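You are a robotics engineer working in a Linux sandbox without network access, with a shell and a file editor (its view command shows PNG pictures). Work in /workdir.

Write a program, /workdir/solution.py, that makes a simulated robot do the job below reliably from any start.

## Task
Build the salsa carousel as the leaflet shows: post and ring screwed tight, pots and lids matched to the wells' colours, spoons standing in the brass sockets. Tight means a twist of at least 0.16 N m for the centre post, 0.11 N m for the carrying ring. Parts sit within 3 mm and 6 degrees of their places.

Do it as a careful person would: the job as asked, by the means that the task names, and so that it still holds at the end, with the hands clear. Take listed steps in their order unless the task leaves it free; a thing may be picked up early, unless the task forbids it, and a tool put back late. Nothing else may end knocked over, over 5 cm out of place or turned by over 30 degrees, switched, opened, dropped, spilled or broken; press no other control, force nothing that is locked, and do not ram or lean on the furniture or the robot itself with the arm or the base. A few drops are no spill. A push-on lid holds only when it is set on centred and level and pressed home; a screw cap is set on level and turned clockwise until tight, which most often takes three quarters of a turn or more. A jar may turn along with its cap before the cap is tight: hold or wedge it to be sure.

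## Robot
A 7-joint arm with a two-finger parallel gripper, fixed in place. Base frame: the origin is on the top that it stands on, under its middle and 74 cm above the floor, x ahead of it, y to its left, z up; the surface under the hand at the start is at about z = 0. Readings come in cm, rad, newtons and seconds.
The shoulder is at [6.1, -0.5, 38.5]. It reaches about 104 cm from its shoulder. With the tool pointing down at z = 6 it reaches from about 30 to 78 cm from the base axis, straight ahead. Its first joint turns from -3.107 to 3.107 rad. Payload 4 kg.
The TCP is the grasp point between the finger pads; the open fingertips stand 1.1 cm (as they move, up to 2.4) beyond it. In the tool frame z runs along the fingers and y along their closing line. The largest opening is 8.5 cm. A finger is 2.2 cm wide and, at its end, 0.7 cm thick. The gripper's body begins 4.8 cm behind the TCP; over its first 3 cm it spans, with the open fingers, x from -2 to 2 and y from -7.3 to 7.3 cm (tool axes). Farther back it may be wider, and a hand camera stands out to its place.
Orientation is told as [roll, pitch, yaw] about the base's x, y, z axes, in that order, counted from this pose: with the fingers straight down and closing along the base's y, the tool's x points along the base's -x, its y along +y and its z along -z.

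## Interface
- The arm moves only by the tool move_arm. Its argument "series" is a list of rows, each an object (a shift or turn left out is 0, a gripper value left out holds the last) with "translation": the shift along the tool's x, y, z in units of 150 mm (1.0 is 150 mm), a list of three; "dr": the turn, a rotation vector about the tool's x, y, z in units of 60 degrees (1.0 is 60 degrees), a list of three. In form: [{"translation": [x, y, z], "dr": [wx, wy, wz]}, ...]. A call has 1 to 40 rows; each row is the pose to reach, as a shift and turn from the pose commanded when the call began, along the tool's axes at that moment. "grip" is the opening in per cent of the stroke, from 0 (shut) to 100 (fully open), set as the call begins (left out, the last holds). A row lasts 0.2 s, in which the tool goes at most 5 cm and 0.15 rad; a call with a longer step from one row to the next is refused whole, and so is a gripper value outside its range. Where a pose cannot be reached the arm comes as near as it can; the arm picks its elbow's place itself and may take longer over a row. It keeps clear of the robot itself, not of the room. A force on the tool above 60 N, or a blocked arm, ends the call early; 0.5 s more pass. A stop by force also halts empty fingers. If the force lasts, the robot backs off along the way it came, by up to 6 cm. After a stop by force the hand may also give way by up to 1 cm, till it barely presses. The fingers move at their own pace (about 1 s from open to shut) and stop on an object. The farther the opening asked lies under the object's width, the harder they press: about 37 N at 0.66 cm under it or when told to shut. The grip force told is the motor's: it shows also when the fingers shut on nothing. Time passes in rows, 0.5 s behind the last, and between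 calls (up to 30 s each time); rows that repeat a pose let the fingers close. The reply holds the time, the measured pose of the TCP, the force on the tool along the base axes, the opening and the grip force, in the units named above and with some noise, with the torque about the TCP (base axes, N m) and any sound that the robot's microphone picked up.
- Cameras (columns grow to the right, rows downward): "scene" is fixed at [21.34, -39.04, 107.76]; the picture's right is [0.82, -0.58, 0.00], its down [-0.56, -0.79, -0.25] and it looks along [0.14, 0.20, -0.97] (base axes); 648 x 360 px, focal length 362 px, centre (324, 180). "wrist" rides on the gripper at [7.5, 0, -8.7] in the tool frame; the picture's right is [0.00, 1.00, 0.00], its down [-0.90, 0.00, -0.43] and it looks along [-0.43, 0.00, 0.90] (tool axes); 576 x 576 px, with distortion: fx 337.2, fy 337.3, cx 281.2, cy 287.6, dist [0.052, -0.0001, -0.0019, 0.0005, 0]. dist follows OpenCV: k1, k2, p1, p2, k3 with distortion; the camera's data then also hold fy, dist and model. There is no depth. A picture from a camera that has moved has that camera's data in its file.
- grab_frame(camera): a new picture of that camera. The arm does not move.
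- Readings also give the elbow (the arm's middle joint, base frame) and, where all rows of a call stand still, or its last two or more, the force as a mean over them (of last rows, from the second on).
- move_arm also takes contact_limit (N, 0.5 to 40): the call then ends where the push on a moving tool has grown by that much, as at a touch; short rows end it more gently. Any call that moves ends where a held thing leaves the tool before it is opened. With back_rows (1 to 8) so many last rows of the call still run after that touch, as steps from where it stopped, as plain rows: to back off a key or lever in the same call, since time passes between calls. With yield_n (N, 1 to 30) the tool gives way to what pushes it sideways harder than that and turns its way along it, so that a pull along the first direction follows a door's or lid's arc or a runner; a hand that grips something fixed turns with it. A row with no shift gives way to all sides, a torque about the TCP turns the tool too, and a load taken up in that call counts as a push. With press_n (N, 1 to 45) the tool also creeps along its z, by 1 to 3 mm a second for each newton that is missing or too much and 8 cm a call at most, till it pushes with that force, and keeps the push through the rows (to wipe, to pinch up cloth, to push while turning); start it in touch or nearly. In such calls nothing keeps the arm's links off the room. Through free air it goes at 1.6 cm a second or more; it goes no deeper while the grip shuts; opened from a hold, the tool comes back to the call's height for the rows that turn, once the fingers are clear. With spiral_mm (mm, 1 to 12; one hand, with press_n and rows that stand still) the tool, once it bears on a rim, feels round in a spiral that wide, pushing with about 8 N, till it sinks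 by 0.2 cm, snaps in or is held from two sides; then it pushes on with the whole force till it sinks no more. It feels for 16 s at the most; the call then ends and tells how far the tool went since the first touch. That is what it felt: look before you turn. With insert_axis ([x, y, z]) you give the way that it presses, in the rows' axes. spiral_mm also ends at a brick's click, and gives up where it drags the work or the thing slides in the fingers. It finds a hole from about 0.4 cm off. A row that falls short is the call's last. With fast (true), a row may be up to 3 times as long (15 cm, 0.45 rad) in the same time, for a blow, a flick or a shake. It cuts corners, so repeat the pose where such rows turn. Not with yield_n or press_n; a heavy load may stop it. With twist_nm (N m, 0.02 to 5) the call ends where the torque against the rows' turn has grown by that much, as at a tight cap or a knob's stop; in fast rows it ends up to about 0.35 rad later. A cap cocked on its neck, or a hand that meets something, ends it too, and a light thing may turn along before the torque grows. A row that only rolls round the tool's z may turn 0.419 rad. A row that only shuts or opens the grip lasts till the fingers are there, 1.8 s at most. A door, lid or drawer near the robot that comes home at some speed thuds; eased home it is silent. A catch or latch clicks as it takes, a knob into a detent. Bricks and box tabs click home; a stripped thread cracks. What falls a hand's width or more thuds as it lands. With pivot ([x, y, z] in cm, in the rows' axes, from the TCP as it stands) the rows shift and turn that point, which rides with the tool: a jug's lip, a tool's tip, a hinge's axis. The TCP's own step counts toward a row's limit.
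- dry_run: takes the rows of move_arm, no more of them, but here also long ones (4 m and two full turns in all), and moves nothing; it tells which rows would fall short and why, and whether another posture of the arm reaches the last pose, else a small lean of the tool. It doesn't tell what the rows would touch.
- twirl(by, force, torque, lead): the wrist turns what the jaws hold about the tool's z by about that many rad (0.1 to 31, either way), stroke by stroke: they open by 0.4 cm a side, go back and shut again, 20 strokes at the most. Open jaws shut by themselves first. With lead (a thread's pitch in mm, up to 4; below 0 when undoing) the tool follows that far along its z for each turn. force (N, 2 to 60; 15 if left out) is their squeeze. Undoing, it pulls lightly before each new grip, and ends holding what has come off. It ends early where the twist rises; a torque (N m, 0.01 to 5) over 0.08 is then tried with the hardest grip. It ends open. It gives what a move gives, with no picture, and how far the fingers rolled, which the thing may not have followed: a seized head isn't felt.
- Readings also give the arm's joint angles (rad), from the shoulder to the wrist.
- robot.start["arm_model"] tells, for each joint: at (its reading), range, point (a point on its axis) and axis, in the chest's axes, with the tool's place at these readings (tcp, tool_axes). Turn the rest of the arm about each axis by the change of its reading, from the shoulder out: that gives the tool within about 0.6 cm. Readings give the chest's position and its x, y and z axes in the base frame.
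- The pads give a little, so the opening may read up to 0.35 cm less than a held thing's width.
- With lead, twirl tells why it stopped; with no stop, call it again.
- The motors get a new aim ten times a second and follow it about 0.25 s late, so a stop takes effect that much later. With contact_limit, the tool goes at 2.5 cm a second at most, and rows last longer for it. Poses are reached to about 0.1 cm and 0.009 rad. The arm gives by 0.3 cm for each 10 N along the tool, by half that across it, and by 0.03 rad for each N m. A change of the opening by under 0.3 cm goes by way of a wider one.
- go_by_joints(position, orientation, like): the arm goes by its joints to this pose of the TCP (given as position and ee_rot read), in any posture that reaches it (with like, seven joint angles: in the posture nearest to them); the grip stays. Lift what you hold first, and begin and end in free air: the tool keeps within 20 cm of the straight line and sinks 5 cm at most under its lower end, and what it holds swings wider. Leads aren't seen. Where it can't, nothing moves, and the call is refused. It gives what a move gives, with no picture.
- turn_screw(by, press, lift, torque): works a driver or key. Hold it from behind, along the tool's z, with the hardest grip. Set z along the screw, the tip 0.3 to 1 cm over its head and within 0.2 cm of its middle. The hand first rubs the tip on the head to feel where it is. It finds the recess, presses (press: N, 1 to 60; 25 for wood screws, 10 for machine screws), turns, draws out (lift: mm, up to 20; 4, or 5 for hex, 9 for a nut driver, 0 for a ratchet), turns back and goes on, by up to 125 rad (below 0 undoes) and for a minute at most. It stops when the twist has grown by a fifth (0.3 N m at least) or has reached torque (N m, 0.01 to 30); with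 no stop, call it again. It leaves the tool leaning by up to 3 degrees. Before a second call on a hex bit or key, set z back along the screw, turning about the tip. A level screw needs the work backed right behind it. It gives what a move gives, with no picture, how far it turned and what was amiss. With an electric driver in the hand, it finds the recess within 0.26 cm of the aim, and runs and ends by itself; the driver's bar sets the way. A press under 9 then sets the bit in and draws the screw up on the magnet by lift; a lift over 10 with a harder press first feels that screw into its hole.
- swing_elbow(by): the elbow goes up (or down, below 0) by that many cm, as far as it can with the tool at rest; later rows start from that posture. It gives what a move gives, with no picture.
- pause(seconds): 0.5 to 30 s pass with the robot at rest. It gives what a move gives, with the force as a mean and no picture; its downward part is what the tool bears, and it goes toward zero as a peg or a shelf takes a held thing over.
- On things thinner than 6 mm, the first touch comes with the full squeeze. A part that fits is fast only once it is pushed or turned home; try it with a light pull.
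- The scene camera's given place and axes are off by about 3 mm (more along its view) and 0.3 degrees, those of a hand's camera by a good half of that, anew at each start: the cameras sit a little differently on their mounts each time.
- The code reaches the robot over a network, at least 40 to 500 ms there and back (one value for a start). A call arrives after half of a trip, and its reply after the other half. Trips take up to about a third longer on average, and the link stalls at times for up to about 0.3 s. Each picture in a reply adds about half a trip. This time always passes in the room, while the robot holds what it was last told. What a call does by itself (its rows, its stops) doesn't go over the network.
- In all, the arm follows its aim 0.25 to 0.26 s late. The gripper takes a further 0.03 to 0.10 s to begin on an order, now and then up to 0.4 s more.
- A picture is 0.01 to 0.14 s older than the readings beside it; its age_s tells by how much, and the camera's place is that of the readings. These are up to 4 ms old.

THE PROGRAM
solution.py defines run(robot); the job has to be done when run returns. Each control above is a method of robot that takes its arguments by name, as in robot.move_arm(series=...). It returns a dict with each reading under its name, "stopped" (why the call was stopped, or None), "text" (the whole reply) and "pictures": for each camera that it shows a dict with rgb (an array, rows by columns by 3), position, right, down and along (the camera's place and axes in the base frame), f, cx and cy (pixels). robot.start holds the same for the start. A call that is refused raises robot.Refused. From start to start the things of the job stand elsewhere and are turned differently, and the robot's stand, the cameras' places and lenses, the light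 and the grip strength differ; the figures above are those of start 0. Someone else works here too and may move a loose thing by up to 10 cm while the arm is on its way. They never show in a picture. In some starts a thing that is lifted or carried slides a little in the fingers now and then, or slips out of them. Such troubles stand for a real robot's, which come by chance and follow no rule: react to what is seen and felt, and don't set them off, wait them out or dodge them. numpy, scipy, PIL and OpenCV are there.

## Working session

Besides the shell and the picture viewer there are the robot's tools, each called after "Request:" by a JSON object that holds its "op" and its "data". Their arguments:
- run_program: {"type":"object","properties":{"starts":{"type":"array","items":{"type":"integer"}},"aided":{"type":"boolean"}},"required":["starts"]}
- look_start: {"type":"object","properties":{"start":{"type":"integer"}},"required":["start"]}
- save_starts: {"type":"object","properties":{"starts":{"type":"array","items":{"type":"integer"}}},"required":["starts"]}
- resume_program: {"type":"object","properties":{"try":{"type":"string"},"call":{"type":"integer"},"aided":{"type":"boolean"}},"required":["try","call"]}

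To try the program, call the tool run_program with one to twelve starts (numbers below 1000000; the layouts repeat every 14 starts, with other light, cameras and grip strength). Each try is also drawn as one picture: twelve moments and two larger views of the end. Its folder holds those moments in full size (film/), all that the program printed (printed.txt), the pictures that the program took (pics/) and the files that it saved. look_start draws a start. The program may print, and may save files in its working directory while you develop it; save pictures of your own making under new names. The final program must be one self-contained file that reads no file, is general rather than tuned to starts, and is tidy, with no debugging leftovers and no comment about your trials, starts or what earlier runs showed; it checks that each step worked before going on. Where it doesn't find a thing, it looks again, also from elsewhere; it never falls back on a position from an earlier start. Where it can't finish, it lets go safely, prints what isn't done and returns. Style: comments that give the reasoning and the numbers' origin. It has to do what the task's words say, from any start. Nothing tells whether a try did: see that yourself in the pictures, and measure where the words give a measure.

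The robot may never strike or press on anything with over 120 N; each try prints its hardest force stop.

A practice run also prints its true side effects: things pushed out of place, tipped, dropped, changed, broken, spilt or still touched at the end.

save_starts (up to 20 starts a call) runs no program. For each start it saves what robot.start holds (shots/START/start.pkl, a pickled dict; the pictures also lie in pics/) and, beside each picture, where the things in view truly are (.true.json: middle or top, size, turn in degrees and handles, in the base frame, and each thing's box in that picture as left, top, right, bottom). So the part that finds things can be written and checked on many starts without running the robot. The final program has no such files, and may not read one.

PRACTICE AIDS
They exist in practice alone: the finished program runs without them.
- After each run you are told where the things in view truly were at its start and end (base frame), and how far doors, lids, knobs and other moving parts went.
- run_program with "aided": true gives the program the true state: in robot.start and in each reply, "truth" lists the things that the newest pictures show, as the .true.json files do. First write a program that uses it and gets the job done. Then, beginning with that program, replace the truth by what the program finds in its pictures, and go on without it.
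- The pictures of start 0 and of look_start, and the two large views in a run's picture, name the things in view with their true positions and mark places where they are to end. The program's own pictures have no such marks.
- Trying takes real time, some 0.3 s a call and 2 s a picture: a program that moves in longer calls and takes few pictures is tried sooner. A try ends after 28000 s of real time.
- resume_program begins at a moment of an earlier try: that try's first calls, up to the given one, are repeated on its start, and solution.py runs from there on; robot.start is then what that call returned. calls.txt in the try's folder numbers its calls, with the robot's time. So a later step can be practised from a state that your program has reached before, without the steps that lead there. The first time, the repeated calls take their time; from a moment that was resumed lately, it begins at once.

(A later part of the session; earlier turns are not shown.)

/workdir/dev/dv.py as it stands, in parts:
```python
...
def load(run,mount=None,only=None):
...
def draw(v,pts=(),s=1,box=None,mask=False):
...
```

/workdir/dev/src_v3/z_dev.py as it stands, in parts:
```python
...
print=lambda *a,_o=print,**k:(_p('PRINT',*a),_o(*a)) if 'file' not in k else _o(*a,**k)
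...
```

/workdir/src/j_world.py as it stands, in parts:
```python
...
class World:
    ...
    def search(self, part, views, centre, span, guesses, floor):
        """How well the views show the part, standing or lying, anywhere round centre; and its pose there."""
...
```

```bash
cd /workdir; sed -n 852,925p runs/020_start41/log.txt | cut -c1-190 | grep -v "^  c [0-9]* look"; sed -n 575,602p runs/020_start41/log.txt | cut -c1-190 | grep -v "^  c [0-9]* "
```

```text
PRINT spoon 3: it slipped out of the fingers
RECOVER 
  c 623 move_ 1 {'grip': 11.8} [48.44,33.81,21.63] [0.0,0.23,-2.56] F [-0.2,0.1,0.1] T 0.0 w 0.98 j [-0.5,0.5,0.7,-0.6] t 1293.4  
  c 624 move_ 3  [47.3,33.14,27.47] [0.0,0.23,-2.56] F [0.2,0.5,-0.1] T 0.0 w 0.98 j [-0.6,0.5,0.8,-0.5] t 1294.9  
LOCATE spoon 3
  c 625 move_ 19  [48.51,31.03,24.31] [0.0,-0.0,1.67] F [-0.8,-1.2,0.6] T 0.02 w 0.98 j [-0.1,0.0,1.0,-2.1] t 1299.7  
  c 626 move_ 1  [48.51,31.01,23.94] [0.0,-0.0,1.67] F [0.0,-0.1,0.1] T 0.01 w 0.98 j [-0.1,0.0,1.0,-2.1] t 1300.7  
  c 628 move_ 13  [50.81,33.47,23.84] [0.0,0.0,3.07] F [0.2,-0.4,0.3] T 0.01 w 0.98 j [-0.4,0.3,1.1,-0.9] t 1304.8  
  c 630 move_ 15  [48.3,36.2,23.86] [0.0,-0.0,-1.61] F [0.4,-0.6,-0.1] T 0.0 w 0.98 j [-0.8,0.6,1.2,0.4] t 1309.5  
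  c 632 swing 0 {'by': 3.7} [48.29,36.25,23.89] [0.0,-0.0,-1.61] F [0.3,-0.4,0.7] T -0.02 w 0.98 j [-0.3,0.2,1.1,0.6] t 1312.2  
  c 633 move_ 13  [45.61,34.15,23.91] [0.0,-0.0,-0.2] F [-0.4,-0.2,0.4] T -0.04 w 0.98 j [-0.7,0.5,1.1,1.8] t 1315.6  
  search spoon 3  0.87/357 0.89/368 0.89/368 (39 fits) worth 0.89 at [52.95,28.55,0.59] tilt 88    
  locate spoon 3    [50.83,33.75,0.4] err [0.07,-0.05,0.08] yaw -82.4 tilt 88.1/90  
  TRUTH spoon 3 [([25.9, 35.1, 9.6], 0), ([22.8, 22.7, 9.6], 0), ([52.8, 28.8, 0.5], 90)]
  c 635 swing 0 {'by': 2.7} [45.64,34.1,23.96] [0.0,0.0,-0.21] F [0.4,1.0,-0.1] T 0.0 w 0.98 j [-0.3,0.2,1.0,2.1] t 1347.9  
  c 636 move_ 5  [34.1,25.46,22.11] [0.0,0.4,-0.38] F [-0.3,0.2,0.2] T 0.0 w 0.98 j [-0.4,-0.1,1.0,2.3] t 1349.8  
  c 637 move_ 1  [34.19,25.42,21.71] [-0.01,0.4,-0.38] F [0.3,0.9,-0.1] T 0.01 w 0.98 j [-0.4,-0.1,1.0,2.3] t 1350.8  
  confirm turntable  0.90/334  [27.92,27.96,2.8] err [0.02,-0.04,0.03] yaw 0.0 tilt 0.0/0  
TAKE spoon 3
  c 639 move_ 1 {'grip': 31.6} [34.16,25.41,21.73] [-0.0,0.4,-0.38] F [0.1,0.0,0.0] T 0.05 w 2.68 j [-0.4,-0.1,1.0,2.3] t 1353.6  
  c 640 move_ 23  [44.53,27.29,15.7] [0.0,0.0,-2.55] F [0.3,0.8,0.0] T 0.02 w 2.68 j [0.4,-0.4,0.7,0.3] t 1359.0  
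  c 641 move_ 23  [53.3,27.33,15.03] [0.0,-0.8,1.96] F [-0.3,-0.6,0.4] T 0.01 w 2.68 j [0.4,-1.1,1.4,-0.6] t 1364.5  
  c 642 move_ 2  [53.35,27.37,9.63] [0.0,-0.81,1.96] F [-0.2,-1.6,1.0] T -0.01 w 2.68 j [0.4,-1.2,1.3,-0.5] t 1365.7  
  confirm spoon 3  0.68/111  [50.81,33.72,0.4] err [0.06,-0.08,0.08] yaw -82.4 tilt 88.1/90  
  c 644 move_ 2  [53.26,27.33,6.04] [0.0,-0.81,1.96] F [-0.2,0.0,0.5] T 0.02 w 2.68 j [0.4,-1.2,1.3,-0.5] t 1367.7  
  c 645 move_ 2 {'contact_limit': 4} [53.28,27.32,2.59] [-0.0,-0.79,1.96] F [0.2,0.3,0.1] T -0.03 w 2.68 j [0.3,-1.2,1.2,-0.5] t 1370.0  
  confirm spoon 3  0.49/66  [50.91,33.62,0.4] err [0.06,-0.22,0.08] yaw -83.5 tilt 88.1/90  
  c 647 move_ 1  [53.25,27.15,2.58] [-0.0,-0.8,1.94] F [0.3,0.6,-0.7] T 0.02 w 2.68 j [0.4,-1.2,1.2,-0.5] t 1371.7  
  c 648 move_ 1 {'grip': 0.0} [53.23,27.17,2.57] [-0.0,-0.8,1.94] F [-0.0,-0.0,-0.0] T 0.03 w 0.96 j [0.4,-1.2,1.2,-0.5] t 1373.1  
LIFT spoon 3
  c 649 move_ 5  [53.23,27.2,5.82] [-0.0,-0.8,1.94] F [-0.1,0.1,0.9] T -0.04 w 0.96 j [0.4,-1.2,1.3,-0.5] t 1375.0  
PUT_DOWN spoon 3
  measure_held spoon 3 True 0.46/43 0.69/21 0.29/55 (62 fits)  [50.49,34.53,2.86] err [-0.28,0.8,-0.58] yaw -74.8 tilt 86.1/90 BIG hand [-3.31,0.02,7.71][0.647,-0.0,-0.762] 
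SET_IN spoon 3
  c 651 move_ 2  [53.26,27.14,10.27] [-0.0,-0.8,1.94] F [0.7,0.0,0.4] T 0.02 w 0.96 j [0.4,-1.2,1.3,-0.5] t 1378.5  
  c 652 move_ 20  [57.75,40.28,14.42] [0.0,0.7,2.57] F [0.5,-1.4,-0.5] T -0.02 w 0.96 j [1.1,-0.4,0.9,-1.3] t 1383.3  
  c 653 move_ 1  [57.76,40.35,14.03] [0.0,0.7,2.57] F [-0.2,0.0,-0.3] T 0.04 w 0.96 j [1.1,-0.4,0.9,-1.3] t 1384.3  
  measure_held spoon 3 True 0.54/52 0.86/21 0.13/47 (62 fits)  [61.06,38.15,6.35] err [0.8,-0.59,-0.65] yaw -3.5 tilt 10.9/4 BIG hand [-2.02,0.08,8.43][0.488,-0.0,-0.873] 
  confirm spoon block  0.65/20  [53.73,37.66,0.0] err [-0.27,-0.04,0.0] yaw -1.0 tilt 0.0/0 BIG  
  c 655 move_ 1  [57.75,40.34,14.45] [0.0,0.7,2.57] F [-1.1,0.2,-0.3] T 0.02 w 0.96 j [1.1,-0.4,0.9,-1.3] t 1387.5  
  c 656 move_ 11  [57.64,40.35,14.81] [-0.0,0.52,2.55] F [0.4,0.2,0.0] T 0.0 w 0.96 j [1.0,-0.5,1.0,-1.2] t 1390.7  
  c 657 move_ 1  [57.62,40.32,14.34] [-0.0,0.51,2.55] F [-0.2,-0.8,-0.2] T 0.01 w 0.96 j [1.0,-0.5,1.0,-1.2] t 1391.8  
  measure_held spoon 3 False 0.76/21  [59.66,38.99,6.04] err [0.65,-0.51,-0.76] yaw -4.1 tilt 0.2/15 BIG hand [-2.03,0.06,8.44][0.489,-0.0,-0.872] 
  confirm spoon block  0.54/48  [54.0,37.68,0.0] err [0.0,-0.02,0.0] yaw 0.3 tilt 0.0/0  
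  c 659 move_ 2 {'contact_limit': 5} [57.85,40.39,11.98] [-0.0,0.51,2.58] F [0.4,-0.5,0.4] T -0.01 w 0.96 j [0.9,-0.5,0.9,-1.2] t 1394.2  
  c 660 move_ 1  [57.86,40.37,12.0] [-0.0,0.51,2.58] F [-0.2,0.0,-0.8] T -0.02 w 0.96 j [0.9,-0.5,0.9,-1.2] t 1395.3  
  c 661 move_ 1  [57.84,40.36,11.87] [-0.0,0.51,2.58] F [0.1,0.2,-1.8] T 0.01 w 0.96 j [0.9,-0.5,0.9,-1.2] t 1396.4  
  c 662 move_ 10 {'contact_limit': 5} [57.96,40.32,10.39] [-0.0,0.51,2.58] F [-0.9,-0.2,-0.5] T 0.03 w 0.96 j [0.9,-0.5,0.9,-1.2] t 1398.6 STOP row 7: the force on the tool changed by as muc
  c 663 move_ 2 {'press_n': 8, 'spiral_mm': 3, 'insert_axis': [-0.48898224169290944, 0.0005232824427117902, 0.8722935821639767]} [58.35,40.54,6.21] [-0.03,0.52,2.56] F [0.8,-0.0,4.0] T 0.02 
  c 664 move_ 6 {'contact_limit': 5} [58.4,40.53,8.26] [-0.03,0.52,2.56] F [-0.5,0.0,1.6] T -0.01 w 0.96 j [0.9,-0.5,0.8,-1.2] t 1407.7  
  c 665 move_ 8  [58.37,40.58,14.46] [-0.03,0.52,2.56] F [-0.2,-0.3,-0.2] T -0.02 w 0.96 j [0.9,-0.4,0.9,-1.2] t 1410.1  
  c 666 move_ 1  [58.37,40.56,14.77] [-0.03,0.52,2.56] F [0.6,0.4,0.5] T 0.02 w 0.96 j [0.9,-0.4,0.9,-1.2] t 1411.3  
  c 667 move_ 10  [57.91,40.32,14.73] [0.0,0.51,2.58] F [-0.3,0.3,-0.6] T 0.03 w 0.96 j [0.9,-0.4,1.0,-1.2] t 1414.2  
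  c 668 move_ 1  [57.92,40.35,14.42] [0.0,0.51,2.57] F [0.2,0.4,-0.7] T 0.01 w 0.96 j [0.9,-0.4,1.0,-1.2] t 1415.2  
  measure_held spoon 3 True 0.31/17 0.80/5 0.35/77 (62 fits)  [59.34,39.33,5.89] err [0.57,-0.41,-1.21] yaw -2.9 tilt 2.9/42 BIG hand [-2.7,0.13,8.29][0.534,-0.0,-0.846] 
  !! confirm Trouble('the spoon block is not where it was') 0.23/47
PRINT spoon 3: the spoon block is not where it was
RECOVER 
LOCATE spoon block
  c 670 move_ 20  [54.58,32.48,32.11] [0.0,-0.0,1.67] F [0.1,0.9,0.6] T -0.02 w 0.96 j [0.9,-0.6,1.5,-1.7] t 1422.3  
  c 672 move_ 13  [59.19,37.33,32.19] [0.0,0.0,3.06] F [-0.3,1.0,0.2] T 0.0 w 0.96 j [0.6,-0.5,1.6,-0.5] t 1426.4  
LET_GO spoon 1
VERIFY spoon 1
  confirm turntable  0.87/449  [27.95,27.95,2.8] err [0.05,0.05,0.03] yaw -0.1 tilt 0.0/0  
  seated spoon 1 True 0.98/56 0.98/56 0.98/56 (9 fits) misfit 0.90 off [0.04,0.19,0.16] [26.05,35.1,4.2] err [0.15,-0.0,0.0] yaw -0.1 tilt 0.0/0  
TAKE spoon 2
  confirm spoon 2  0.89/192 0.89/53 0.43/66 (10 fits)  [54.53,37.54,0.6] err [0.03,-0.06,0.0] yaw -0.2 tilt 0.0/0  
  confirm spoon 2  0.90/194 0.90/194 0.52/58 (10 fits)  [54.53,37.54,0.6] err [0.03,-0.06,0.0] yaw -0.0 tilt 0.0/0  
  confirm spoon 2  0.80/145 0.80/145 0.50/71 (10 fits)  [54.65,37.61,0.6] err [0.15,0.01,0.0] yaw -87.0 tilt 0.0/0  
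  confirm spoon 2  0.74/247 0.85/60 0.47/63 (10 fits)  [54.58,37.53,0.6] err [0.08,-0.07,0.0] yaw -0.2 tilt 0.0/0  
PRINT spoon 2: it keeps changing its place
```

```bash
cd /workdir; grep -h "measure_held" runs/018_*/log.txt runs/019_*/log.txt runs/020_*/log.txt | python3 -c "
import sys,re,collections
import numpy as np
D=collections.defaultdict(list)
for l in sys.stdin:
    m=re.search(r'measure_held (.*?) (True|False) (.*?)\[',l)
    if not m: continue
    k=m.group(1).split()[-1] if not m.group(1)[-1].isdigit() else 'spoon'
    f=re.findall(r'(\d\.\d\d)/(\d+)',m.group(3))
    D[k].append((float(f[0][0]),int(f[0][1]),m.group(2),f))
for k,v in D.items():
    a=np.array([x[:2] for x in v]); print(k,len(v),np.percentile(a[:,0],[0,10,50]).round(2),np.percentile(a[:,1],[0,10,50,100]))
    print('   slid:',[x[3] for x in v if x[2]=='True'][:14])
"
```

```text
ring 78 [0.35 0.75 0.88] [ 14.  16.  66. 128.]
   slid: [[('0.61', '70'), ('0.85', '73'), ('0.16', '90')], [('0.36', '47'), ('0.55', '39'), ('0.12', '74')], [('0.35', '38'), ('0.56', '61'), ('0.36', '101')]]
turntable 32 [0.26 0.77 0.88] [502.  518.1 544.5 582. ]
   slid: [[('0.34', '536'), ('0.90', '564'), ('0.90', '564')], [('0.26', '526'), ('0.87', '585'), ('0.87', '585')]]
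post 36 [0.72 0.78 0.85] [61.  89.5 93.  96. ]
   slid: []
pot 72 [0.42 0.71 0.78] [ 91. 191. 196. 219.]
   slid: [[('0.42', '192'), ('0.75', '219'), ('0.53', '286')]]
lid 64 [0.77 0.89 0.95] [57.  58.3 60.  64. ]
   slid: []
spoon 81 [0.2  0.54 0.83] [11. 21. 46. 78.]
   slid: [[('0.48', '30'), ('0.63', '29'), ('0.44', '32')], [('0.66', '45'), ('0.87', '31'), ('0.43', '75')], [('0.46', '43'), ('0.69', '21'), ('0.29', '55')], [('0.54', '52'), ('0.86', '21'), ('0.13', '47')], [('0.31', '17'), ('0.80', '5'), ('0.35', '77')], [('0.36', '16'), ('0.72', '21'), ('0.30', '78')], [('0.59', '20'), ('0.64', '19'), ('0.35', '69')], [('0.54', '49'), ('0.69', '31'), ('0.35', '65')], [('0.45', '32'), ('0.63', '44'), ('0.29', '76')], [('0.58', '46'), ('0.62', '57'), ('0.39', '69')], [('0.67', '52'), ('0.90', '48'), ('0.51', '87')], [('0.58', '56'), ('0.80', '56'), ('0.53', '76')], [('0.75', '56'), ('0.82', '52'), ('0.45', '85')], [('0.20', '34'), ('0.75', '11'), ('0.23', '34')]]
```

```bash
cd /workdir/dev; cat dv.py; OMP_NUM_THREADS=1 python -c "
from dv import *
V=load('020_start41',only=lambda n:int(n.split('_')[0]) in (650,654,658,669))
ims=[draw(v,[],0.8) for v in V.values()]
cv2.imwrite('/tmp/a.png',np.hstack(ims))
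"
```

```text
import sys,pickle,glob,os
def load_src(*names):
    code=''.join(open(f).read() for f in sorted(glob.glob('/workdir/src/[a-y]_*.py')) if not names or os.path.basename(f)[0] in names)
    g={}; exec(compile(code,'src','exec'),g); return g
globals().update(load_src())
from geo import tile
def tool_of(o): return Pose(o['position'],Rotation.from_euler('xyz',o['ee_rot']).as_matrix()@TOOL_DOWN)
def load(run,mount=None,only=None):
    mount=np.zeros(6) if mount is None else mount; V={}
    for n,p,o in pickle.load(open(f'/workdir/runs/{run}/views.pkl','rb')):
        if only and not only(n): continue
        if p['rgb'].ndim<3: p['rgb']=cv2.imdecode(p['rgb'],1)
        if p['rgb'].shape[0]!=576: continue
        if 'position' not in o:
            cam=Pose(p['position'],np.array([p['right'],p['down'],p['along']]).T); t=cam*Pose((7.5,0,-8.7),np.array([[0,1,0],[-0.9026,0,-0.4305],[-0.4305,0,0.9026]]).T).inv()
            o=dict(o,position=t.p,ee_rot=Rotation.from_matrix(t.R@TOOL_DOWN).as_euler('xyz'),gripper_width=8.5)
        v=View(p,tool_of(o),o['gripper_width'],o.get('mount',mount)); v.truth=o.get('truth'); v.o=o; v.name=n; V[n]=v
    return V
def draw(v,pts=(),s=1,box=None,mask=False):
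    im=np.uint8(v.soft[:,:,::-1].clip(0,255)).copy()
    if mask: im[v.free<0.5]=im[v.free<0.5]//2+np.uint8([90,0,0])
    x0,y0,x1,y1=box or (0,0,576,576)
    im=cv2.resize(im[y0:y1,x0:x1],None,fx=s,fy=s,interpolation=cv2.INTER_CUBIC)
    for uv,c in pts:
        for u in uv: cv2.circle(im,(int((u[0]-x0+0.5)*s*16-8),int((u[1]-y0+0.5)*s*16-8)),14,c,-1,cv2.LINE_AA,4)
    im=np.ascontiguousarray(im[::-1,::-1]); cv2.putText(im,getattr(v,'name',''),(4,14),0,0.5,(0,255,255),1); return im
```

View /tmp/a.png

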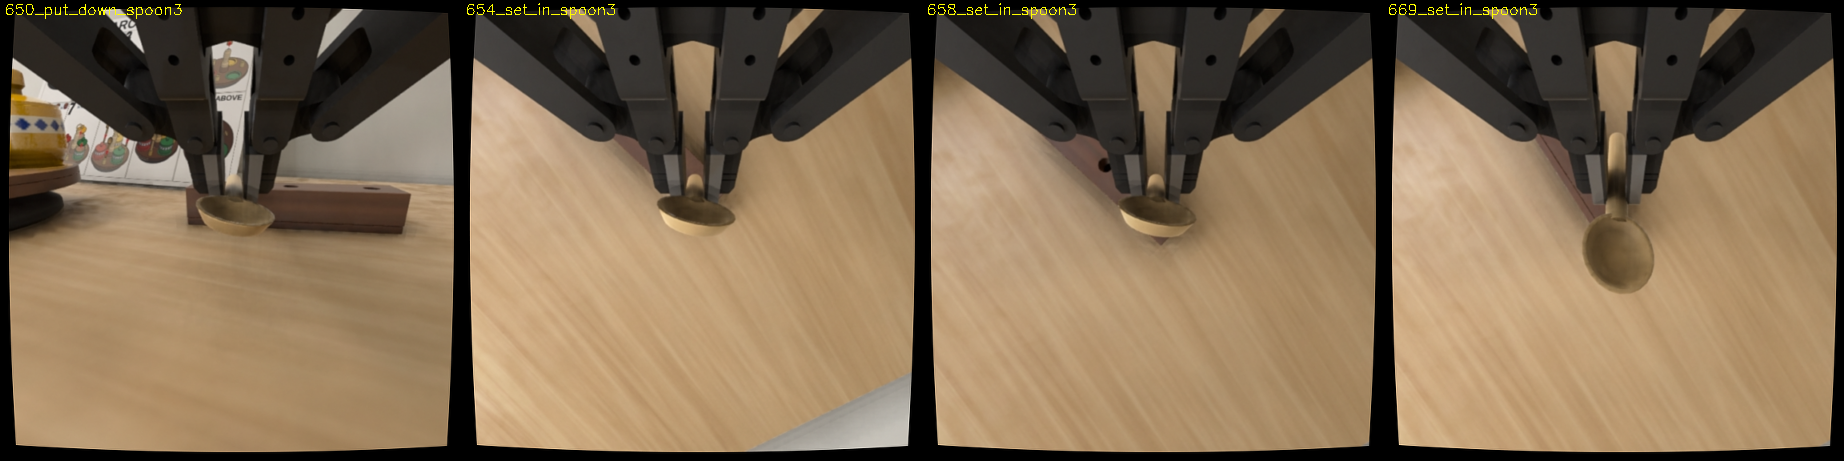

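```bash
cd /workdir; grep "measure_held \(spoon\|carry\|centre\)" runs/018_*/log.txt runs/019_*/log.txt runs/020_*/log.txt | awk '/True/ || !/,-1.0\]|-0.9[6-9][0-9]\]/' | sed 's/runs.//; s/.log.txt: *measure_held//' | cut -c1-200
```

```text
019_start39 spoon 1 False 0.88/55  [45.52,37.13,3.69] err [-0.08,-0.16,-0.06] yaw 26.9 tilt 89.5/90 hand [6.04,0.0,2.12][-1.0,-0.0,-0.011] 
019_start40 spoon 1 False 0.75/52  [46.29,37.04,3.91] err [-0.02,0.09,0.21] yaw 90.1 tilt 90.1/90 hand [5.53,-0.03,3.66][-0.969,0.0,-0.247] 
019_start40 spoon 1 False 0.87/46  [57.95,12.74,3.5] err [-0.03,-0.0,-0.01] yaw 86.9 tilt 89.0/90 hand [3.19,0.02,6.47][-0.684,0.0,-0.729] 
019_start40 spoon 1 False 0.83/46  [25.58,32.2,9.68] err [0.07,-0.07,0.08] yaw 10.0 tilt 0.2/1 hand [3.18,0.02,6.47][-0.684,0.0,-0.73] 
019_start40 spoon 3 False 0.74/75  [36.95,26.48,9.66] err [0.05,-0.19,-0.14] yaw 0.3 tilt 0.3/0 hand [2.63,-0.05,10.57][-0.242,-0.0,-0.97] 
020_start41 spoon 2 True 0.48/30 0.63/29 0.44/32 (62 fits)  [52.06,34.01,2.84] err [0.07,0.48,-0.17] yaw 154.3 tilt 82.6/90 BIG hand [-2.41,0.04,6.81][0.599,-0.0,-0.801] 
020_start41 spoon 2 False 0.61/29 0.64/34 0.35/67 (62 fits)  [54.57,37.56,6.01] err [0.1,-0.04,-0.49] yaw 168.2 tilt 0.3/7 hand [-2.46,0.05,6.85][0.601,-0.0,-0.8] 
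020_start41 spoon 2 True 0.66/45 0.87/31 0.43/75 (62 fits)  [54.07,44.07,6.21] err [-0.04,0.11,1.23] yaw 16.9 tilt 71.5/90 hand [4.07,0.04,2.49][-0.948,-0.0,-0.317] 
020_start41 spoon 2 False 0.66/37 0.66/40 0.44/50 (62 fits)  [50.8,32.49,3.63] err [0.04,0.0,0.05] yaw 88.3 tilt 89.8/90 hand [-3.18,-0.01,6.38][0.693,-0.0,-0.721] 
020_start41 spoon 2 False 0.54/39 0.57/24 0.23/34 (62 fits)  [53.95,37.5,6.32] err [-0.01,-0.05,0.02] yaw 6.6 tilt 0.7/0 hand [-3.22,0.08,6.37][0.703,-0.0,-0.711] 
020_start41 spoon 3 True 0.46/43 0.69/21 0.29/55 (62 fits)  [50.49,34.53,2.86] err [-0.28,0.8,-0.58] yaw -74.8 tilt 86.1/90 BIG hand [-3.31,0.02,7.71][0.647,-0.0,-0.762] 
020_start41 spoon 3 True 0.54/52 0.86/21 0.13/47 (62 fits)  [61.06,38.15,6.35] err [0.8,-0.59,-0.65] yaw -3.5 tilt 10.9/4 BIG hand [-2.02,0.08,8.43][0.488,-0.0,-0.873] 
020_start41 spoon 3 False 0.76/21  [59.66,38.99,6.04] err [0.65,-0.51,-0.76] yaw -4.1 tilt 0.2/15 BIG hand [-2.03,0.06,8.44][0.489,-0.0,-0.872] 
020_start41 spoon 3 True 0.31/17 0.80/5 0.35/77 (62 fits)  [59.34,39.33,5.89] err [0.57,-0.41,-1.21] yaw -2.9 tilt 2.9/42 BIG hand [-2.7,0.13,8.29][0.534,-0.0,-0.846] 
020_start41 spoon 3 True 0.36/16 0.72/21 0.30/78 (62 fits)  [31.74,21.14,21.17] err [1.05,-0.17,-3.92] yaw -10.7 tilt 27.2/71 BIG hand [-3.3,0.14,11.03][0.457,-0.0,-0.89] 
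020_start41 spoon 3 False 0.60/21 0.67/18 0.30/71 (62 fits)  [59.22,38.07,6.31] err [0.63,-0.42,-4.0] yaw -3.8 tilt 3.0/46 BIG hand [-3.29,0.05,11.11][0.454,-0.0,-0.891] 
020_start41 spoon 3 True 0.59/20 0.64/19 0.35/69 (62 fits)  [56.14,40.52,3.21] err [-0.75,0.93,-7.87] yaw -4.8 tilt 29.1/46 BIG hand [-8.55,0.21,12.14][0.806,-0.0,-0.592] 
020_start41 spoon 3 True 0.54/49 0.69/31 0.35/65 (62 fits)  [57.07,39.78,6.03] err [0.59,-0.2,-8.07] yaw -0.8 tilt 16.0/20 BIG hand [-10.81,0.06,9.9][0.921,-0.0,-0.389] 
020_start41 spoon 3 True 0.45/32 0.63/44 0.29/76 (62 fits)  [58.48,39.54,5.69] err [-1.22,4.88,-8.24] yaw 0.4 tilt 6.0/1 BIG hand [-10.74,0.02,12.12][0.902,-0.0,-0.432] 
020_start41 spoon 3 True 0.58/46 0.62/57 0.39/69 (62 fits)  [58.7,38.48,3.82] err [-1.49,5.83,-11.02] yaw 0.2 tilt 7.2/3 BIG hand [-13.0,-0.0,13.43][0.965,-0.0,-0.261] 
020_start41 spoon 3 False 0.61/58 0.63/68 0.40/81 (62 fits)  [58.69,38.47,3.83] err [-1.5,5.83,-11.01] yaw 0.2 tilt 7.3/3 BIG hand [-13.0,-0.02,13.43][0.966,-0.0,-0.26] 
020_start41 spoon 3 False 0.76/52  [61.88,20.46,3.69] err [0.01,-0.05,0.01] yaw -90.8 tilt 89.7/90 hand [4.66,0.02,5.08][-0.883,-0.0,-0.47] 
020_start41 spoon 3 True 0.67/52 0.90/48 0.51/87 (62 fits)  [34.57,26.66,8.98] err [-0.02,0.0,-0.57] yaw -145.6 tilt 8.0/0 hand [4.88,0.05,5.97][-0.808,-0.0,-0.589] 
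020_start41 spoon 3 False 0.77/56  [35.1,26.03,9.95] err [0.07,-0.06,-0.55] yaw -146.1 tilt 0.3/8 hand [4.91,0.06,5.93][-0.811,-0.0,-0.585] 
020_start41 spoon 3 True 0.58/56 0.80/56 0.53/76 (62 fits)  [36.41,24.61,10.68] err [-0.12,0.19,-0.79] yaw -158.7 tilt 24.1/18 hand [5.43,0.07,3.88][-0.979,-0.0,-0.203] 
020_start41 spoon 3 True 0.75/56 0.82/52 0.45/85 (62 fits)  [34.97,25.73,10.3] err [-0.18,0.21,-0.0] yaw -161.9 tilt 1.4/5 hand [4.8,0.06,3.64][-0.973,-0.0,-0.231] 
020_start43 centre post False 0.84/94  [37.08,38.24,2.5] err [-0.05,0.01,0.08] tilt 91.4/91 hand [1.1,-0.02,0.82][-0.983,0.0,0.183] 
020_start43 centre post False 0.87/61  [42.56,11.7,2.44] err [-0.09,0.01,0.06] tilt 91.0/91 hand [-4.19,-0.01,5.72][0.709,-0.0,-0.705] 
020_start43 carrying ring True 0.36/47 0.55/39 0.12/74 (62 fits)  [35.69,36.56,2.94] err [0.03,-0.03,-0.29] yaw 19.9 tilt 122.5/90 hand [-0.15,-0.88,0.6][-0.548,0.374,0.749] 
020_start43 carrying ring False 0.80/127  [42.45,10.49,2.23] err [0.01,0.21,0.08] yaw -0.2 tilt 101.8/102 hand [-1.93,-0.02,3.63][0.827,-0.0,-0.563] 
020_start47 centre post False 0.85/91  [31.37,34.34,2.51] err [-0.0,-0.02,0.12] tilt 91.1/91 hand [-6.17,-0.04,0.05][0.984,-0.0,0.179] 
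020_start47 centre post False 0.78/84  [32.62,41.74,2.3] err [-0.03,0.01,0.0] tilt 91.1/91 hand [5.61,-0.04,4.24][-0.894,0.0,-0.447] 
020_start47 carrying ring True 0.35/38 0.56/61 0.36/101 (62 fits)  [47.74,39.38,-0.91] err [-0.11,0.1,-4.45] yaw 89.6 tilt 104.0/110 hand [1.28,-0.02,6.33][-0.923,-0.0,-0.384] 
020_start50 carrying ring False 0.60/60 0.61/56 0.26/123 (62 fits)  [28.12,34.73,2.05] err [1.32,0.62,-0.01] yaw 8.6 tilt 102.2/102 BIG hand [-1.29,2.31,1.37][0.403,-0.903,0.15] 
020_start50 carrying ring False 0.88/128  [37.8,1.85,2.23] err [-0.04,0.09,0.11] yaw -0.2 tilt 101.3/102 hand [-2.03,0.02,3.68][0.825,-0.0,-0.564] 
020_start53 carrying ring False 0.85/93  [31.51,19.57,5.73] err [-0.14,0.06,0.11] yaw 0.2 tilt 94.7/93 hand [-0.65,0.02,1.94][0.997,-0.0,0.075] 
020_start53 carrying ring False 0.92/105  [31.42,19.65,5.7] err [-0.12,0.05,0.14] yaw -0.4 tilt 93.4/93 hand [-0.22,0.0,2.35][0.967,-0.0,-0.257] 
020_start53 carrying ring False 0.80/127  [37.0,13.64,2.16] err [-0.17,0.23,0.08] yaw -0.4 tilt 102.4/102 hand [-1.95,0.0,3.63][0.834,-0.0,-0.552] 
020_start54 spoon 1 True 0.20/34 0.75/11 0.23/34 (62 fits)  [42.18,35.13,2.53] err [-0.16,-0.12,0.34] yaw -68.0 tilt 73.8/90 hand [-2.44,0.16,7.21][0.469,-0.0,-0.883] 
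020_start54 spoon 1 True 0.34/11 0.68/12 0.23/60 (62 fits)  [48.96,38.82,5.65] err [-0.7,0.4,-0.41] yaw -31.1 tilt 8.8/16 BIG hand [-3.88,0.12,7.04][0.598,-0.0,-0.802] 
020_start54 spoon 1 True 0.60/12 0.83/6 0.33/55 (62 fits)  [49.25,38.5,5.66] err [-1.24,1.02,-0.94] yaw -31.3 tilt 0.2/8 BIG hand [-4.88,0.02,6.78][0.596,-0.0,-0.803] 
020_start54 spoon 1 False 0.65/11 0.75/8 0.29/55 (62 fits)  [49.84,37.78,6.05] err [-1.58,0.6,-0.85] yaw -31.4 tilt 0.3/7 BIG hand [-4.87,0.07,6.73][0.596,-0.0,-0.803] 
```

```bash
cd /workdir; cat > dev/spir.py <<'E'
import sys,re,glob,collections
C=collections.defaultdict(list)
for f in sorted(sum([glob.glob(f'/workdir/runs/{a}*/log.txt') for a in sys.argv[1:]],[])):
    cur=None
    for l in open(f):
        if l.startswith('SET_IN'):
            nm=l.split(None,1)[1].strip(); k='spoon' if nm[-1].isdigit() else nm.split()[-1]; cur=[f.split('/')[3],0,'']; C[k].append(cur)
        elif l[0].isupper() and not l.startswith('DROP'): cur=None
        elif cur is not None:
            if 'spiral' in l: cur[1]+=1
            if 'measure_held' in l and not cur[2]: cur[2]=l.split('hand')[-1].strip()
for k,v in C.items():
    print(k,len(v),collections.Counter(x[1] for x in v))
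print(*[x for x in C['spoon'] if x[2] and abs(eval(x[2].split('][')[1][:-1])[2])<0.95],sep='\n')
E
python dev/spir.py 018 019 020
```

```text
ring 81 Counter({0: 64, 1: 17})
turntable 37 Counter({0: 26, 1: 11})
post 38 Counter({0: 28, 1: 10})
pot 81 Counter({0: 81})
lid 71 Counter({0: 68, 1: 3})
spoon 72 Counter({0: 61, 1: 7, 2: 3, 3: 1})
['019_start40', 0, '[3.18,0.02,6.47][-0.684,0.0,-0.73]']
['020_start41', 3, '[-2.46,0.05,6.85][0.601,-0.0,-0.8]']
['020_start41', 0, '[-3.22,0.08,6.37][0.703,-0.0,-0.711]']
['020_start41', 1, '[-2.02,0.08,8.43][0.488,-0.0,-0.873]']
['020_start41', 0, '[-3.29,0.05,11.11][0.454,-0.0,-0.891]']
['020_start41', 2, '[4.88,0.05,5.97][-0.808,-0.0,-0.589]']
['020_start54', 2, '[-3.88,0.12,7.04][0.598,-0.0,-0.802]']
```

```bash
cd /workdir; grep -n "SET_IN spoon" -A14 runs/019_start40/log.txt | sed -n 16,40p | cut -c1-250; grep -n "spiral" runs/018*/log.txt | sed 's/.*insert_axis[^}]*}//' | cut -c1-330 | head -20
```

```text
--
822:SET_IN spoon 1
823-  c 602 move_ 1  [55.74,19.31,6.1] [0.1,0.8,2.0] F [-0.4,-0.2,1.1] T 0.03 w 0.97 j [0.8,-0.1,1.0,-1.9] t 1119.0  
824-  c 603 move_ 15  [42.21,34.2,13.88] [0.76,-0.04,-2.67] F [-0.1,-0.2,0.0] T 0.01 w 0.97 j [0.3,0.3,1.3,-0.7] t 1122.8  
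825-  c 604 move_ 15  [24.37,34.11,17.58] [-0.0,-0.75,-1.01] F [-0.5,-0.1,-0.2] T -0.02 w 0.97 j [-0.1,0.5,1.4,0.4] t 1126.4  
826-  c 605 move_ 1  [24.41,34.08,16.54] [0.0,-0.76,-1.0] F [0.5,0.1,0.4] T 0.02 w 0.97 j [-0.1,0.5,1.3,0.4] t 1127.2  
827-  c 606 look
828-  measure_held spoon 1 False 0.83/46  [25.58,32.2,9.68] err [0.07,-0.07,0.08] yaw 10.0 tilt 0.2/1 hand [3.18,0.02,6.47][-0.684,0.0,-0.73] 
829-  confirm turntable  0.93/393  [29.7,26.09,2.8] err [-0.0,-0.01,0.03] yaw 0.1 tilt 0.0/0  
830-  c 607 move_ 2 {'contact_limit': 5} [24.49,34.01,13.92] [0.0,-0.76,-1.0] F [0.2,0.7,-0.1] T -0.02 w 0.97 j [-0.1,0.5,1.3,0.3] t 1129.4  
831-  c 608 move_ 1  [24.49,33.97,14.05] [0.0,-0.76,-1.0] F [0.4,0.2,-1.2] T -0.03 w 0.97 j [-0.1,0.5,1.3,0.3] t 1130.2  
832-  c 609 move_ 1  [24.49,33.97,14.03] [-0.0,-0.76,-1.0] F [0.7,0.6,-0.2] T 0.0 w 0.97 j [-0.1,0.5,1.3,0.3] t 1131.0  
833-  c 610 move_ 10 {'contact_limit': 5} [24.41,33.96,11.08] [0.0,-0.75,-1.0] F [0.6,-0.1,3.9] T -0.01 w 0.97 j [-0.1,0.6,1.2,0.3] t 1133.8 STOP row 10: the force on the tool changed by as much as was asked; the commanded pose now lies on the r 
834-LET_GO spoon 1
835-  c 611 move_ 1 {'grip': 23.2} [24.43,33.95,10.97] [-0.0,-0.75,-1.0] F [-0.1,0.1,0.7] T -0.05 w 1.93 j [-0.1,0.6,1.2,0.3] t 1134.8  
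836-  c 612 move_ 3  [22.2,37.41,15.36] [-0.0,-0.75,-1.0] F [-0.4,0.0,-0.4] T 0.01 w 1.97 j [-0.1,0.5,1.4,0.4] t 1136.1  
--
852:SET_IN spoon 1
853-  c 624 move_ 1  [25.56,32.26,20.62] [-0.0,-0.25,-2.45] F [0.3,0.7,-0.3] T -0.01 w 0.78 j [0.0,-0.1,1.0,-0.2] t 1151.3  
854-  c 625 move_ 1  [25.63,32.17,20.56] [-0.0,-0.25,-2.54] F [0.0,-0.5,-0.3] T 0.02 w 0.78 j [0.0,-0.1,1.0,-0.3] t 1152.1  
855-  c 626 look
856-  measure_held spoon 1 False 0.71/75  [25.58,32.06,9.63] err [-0.07,-0.13,-0.07] yaw 0.3 tilt 0.5/0 hand [2.63,0.08,10.61][-0.241,-0.0,-0.971] 
857-  confirm turntable  0.91/432  [29.72,26.1,2.8] err [0.02,0.0,0.03] yaw 0.4 tilt 0.0/0  
858-  c 627 move_ 2 {'contact_limit': 5} [25.5,32.21,17.9] [0.01,-0.24,-2.54] F [0.6,-0.7,-0.4] T 0.06 w 0.78 j [0.0,-0.1,0.9,-0.3] t 1154.3  
859-  c 628 move_ 1  [25.44,32.27,18.04] [0.0,-0.24,-2.54] F [-0.6,0.6,0.5] T 0.02 w 0.78 j [0.0,-0.1,0.9,-0.3] t 1155.2  
 [36.03,-5.84,14.15] [0.0,-0.01,-1.57] F [1.3,0.4,6.6] T 0.01 w 2.79 j [-0.1,0.2,0.3,1.5] t 165.8 STOP row 2: it sank and bears again, or is held from two sides; the commanded pose is now the measured o the tool went since the first touch: [0.0, 0.03, -0.03]
 [36.02,-5.89,19.62] [0.0,0.0,-1.57] F [-0.3,-0.1,5.9] T 0.01 w 0.63 j [-1.3,1.0,1.0,0.6] t 350.4 STOP row 2: it sank and bears again, or is held from two sides; the commanded pose is now the measured o the tool went since the first touch: [-0.04, -0.17, -0.58]
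 [32.39,30.54,12.24] [0.01,0.0,-2.04] F [0.1,-0.0,7.1] T 0.01 w 1.71 j [-0.3,0.4,0.5,-0.1] t 710.1  the tool went since the first touch: [-0.26, 0.02, -0.13]
 [31.6,24.02,4.29] [0.0,0.02,-2.37] F [-2.4,-1.9,4.8] T 0.0 w 4.64 j [0.0,-0.1,0.1,0.1] t 101.3 STOP row 2: it sank and bears again, or is held from two sides; the commanded pose is now the measured o the tool went since the first touch: [-0.09, 0.03, -0.02]
 [31.68,23.9,14.13] [0.0,0.0,-0.52] F [-0.9,-0.6,6.9] T 0.0 w 2.79 j [-0.7,0.8,0.6,1.1] t 184.9 STOP row 2: it sank and bears again, or is held from two sides; the commanded pose is now the measured o the tool went since the first touch: [0.02, -0.01, -0.02]
 [27.75,30.32,14.99] [-0.0,-0.24,-2.63] F [-0.2,0.1,5.7] T 0.0 w 0.82 j [0.1,-0.2,0.8,-0.2] t 711.0 STOP row 2: it sank and bears again, or is held from two sides; the commanded pose is now the measured o the tool went since the first touch: [-0.46, -0.2, -2.32]
 [30.14,26.63,4.01] [0.01,-0.0,-2.35] F [-0.9,-0.6,3.6] T 0.0 w 4.63 j [0.1,-0.3,0.1,0.2] t 90.4 STOP row 2: it sank and bears again, or is held from two sides; the commanded pose is now the measured o the tool went since the first touch: [-0.03, 0.1, -0.07]
 [30.21,26.51,6.93] [-0.0,0.01,-2.36] F [1.2,-1.6,3.3] T 0.01 w 3.6 j [-0.0,0.1,0.2,-0.2] t 150.1 STOP row 2: it sank and bears again, or is held from two sides; the commanded pose is now the measured o the tool went since the first touch: [0.07, -0.11, -0.01]
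 [30.24,26.59,14.17] [-0.0,-0.0,-0.52] F [-1.3,-1.8,5.0] T -0.03 w 2.75 j [-0.6,0.7,0.5,1.1] t 177.0 STOP row 2: it sank and bears again, or is held from two sides; the commanded pose is now the measured o the tool went since the first touch: [-0.09, -0.07, -0.72]
 [24.25,28.26,12.19] [0.0,-0.09,-0.28] F [-0.9,0.0,7.4] T 0.04 w 1.71 j [-0.4,0.9,0.4,0.9] t 618.8  the tool went since the first touch: [0.06, 0.18, -0.09]
 [29.01,24.57,14.08] [-0.01,0.0,-0.52] F [-1.2,-1.1,6.8] T 0.01 w 2.79 j [-0.4,0.5,0.4,1.3] t 166.3 STOP row 2: it sank and bears again, or is held from two sides; the commanded pose is now the measured o the tool went since the first touch: [0.1, 0.11, -0.87]
 [36.51,22.41,14.93] [-0.02,0.0,-1.82] F [-0.6,0.0,5.8] T 0.0 w 0.82 j [-0.0,-0.0,0.5,0.7] t 795.3 STOP row 2: it sank and bears again, or is held from two sides; the commanded pose is now the measured o the tool went since the first touch: [0.24, -0.36, -2.4]
 [38.06,21.68,14.97] [-0.02,-0.01,-1.83] F [-0.3,-0.4,5.6] T 0.01 w 0.82 j [0.0,-0.1,0.5,0.8] t 741.9 STOP row 2: it sank and bears again, or is held from two sides; the commanded pose is now the measured o the tool went since the first touch: [0.13, 0.19, -2.39]
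 [29.27,23.7,4.21] [0.0,0.02,-2.35] F [-2.2,-1.2,3.3] T 0.01 w 4.81 j [0.0,-0.2,0.0,0.2] t 102.9 STOP row 2: it sank and bears again, or is held from two sides; the commanded pose is now the measured o the tool went since the first touch: [-0.07, 0.04, -0.04]
 [29.34,23.69,7.08] [0.0,-0.0,-2.36] F [-1.0,-0.4,-0.0] T 0.0 w 3.6 j [-0.1,0.3,0.2,-0.3] t 166.3 STOP row 2: it sank and bears again, or is held from two sides; the commanded pose is now the measured o the tool went since the first touch: [-0.05, -0.06, -1.68]
 [27.85,31.1,17.24] [0.0,-0.0,-2.91] F [-0.2,-0.1,7.8] T -0.02 w 0.79 j [0.5,-0.5,0.6,-0.3] t 808.5  the tool went since the first touch: [0.04, 0.18, -0.16]
 [27.3,31.09,14.94] [0.01,0.02,-2.89] F [-0.1,-0.5,5.9] T -0.02 w 0.79 j [0.5,-0.5,0.5,-0.2] t 818.0 STOP row 2: it sank and bears again, or is held from two sides; the commanded pose is now the measured o the tool went since the first touch: [-0.6, -0.02, -2.31]
 [29.48,24.71,7.02] [-0.0,0.01,-2.36] F [0.1,-0.8,1.1] T -0.04 w 3.57 j [0.1,-0.3,0.1,0.3] t 226.1 STOP row 2: it sank and bears again, or is held from two sides; the commanded pose is now the measured o the tool went since the first touch: [0.12, 0.16, -3.72]
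 [27.86,32.14,14.77] [0.0,-0.24,-2.9] F [-0.3,0.5,7.2] T 0.02 w 0.77 j [-0.1,-0.1,0.8,-0.6] t 943.1  the tool went since the first touch: [0.09, 0.12, -0.16]
 [31.98,27.32,4.12] [0.0,0.0,-2.36] F [-0.9,-0.9,2.2] T -0.01 w 4.8 j [-0.0,0.2,0.2,-0.2] t 96.5 STOP row 2: it sank and bears again, or is held from two sides; the commanded pose is now the measured o the tool went since the first touch: [0.14, -0.08, -4.7]
```

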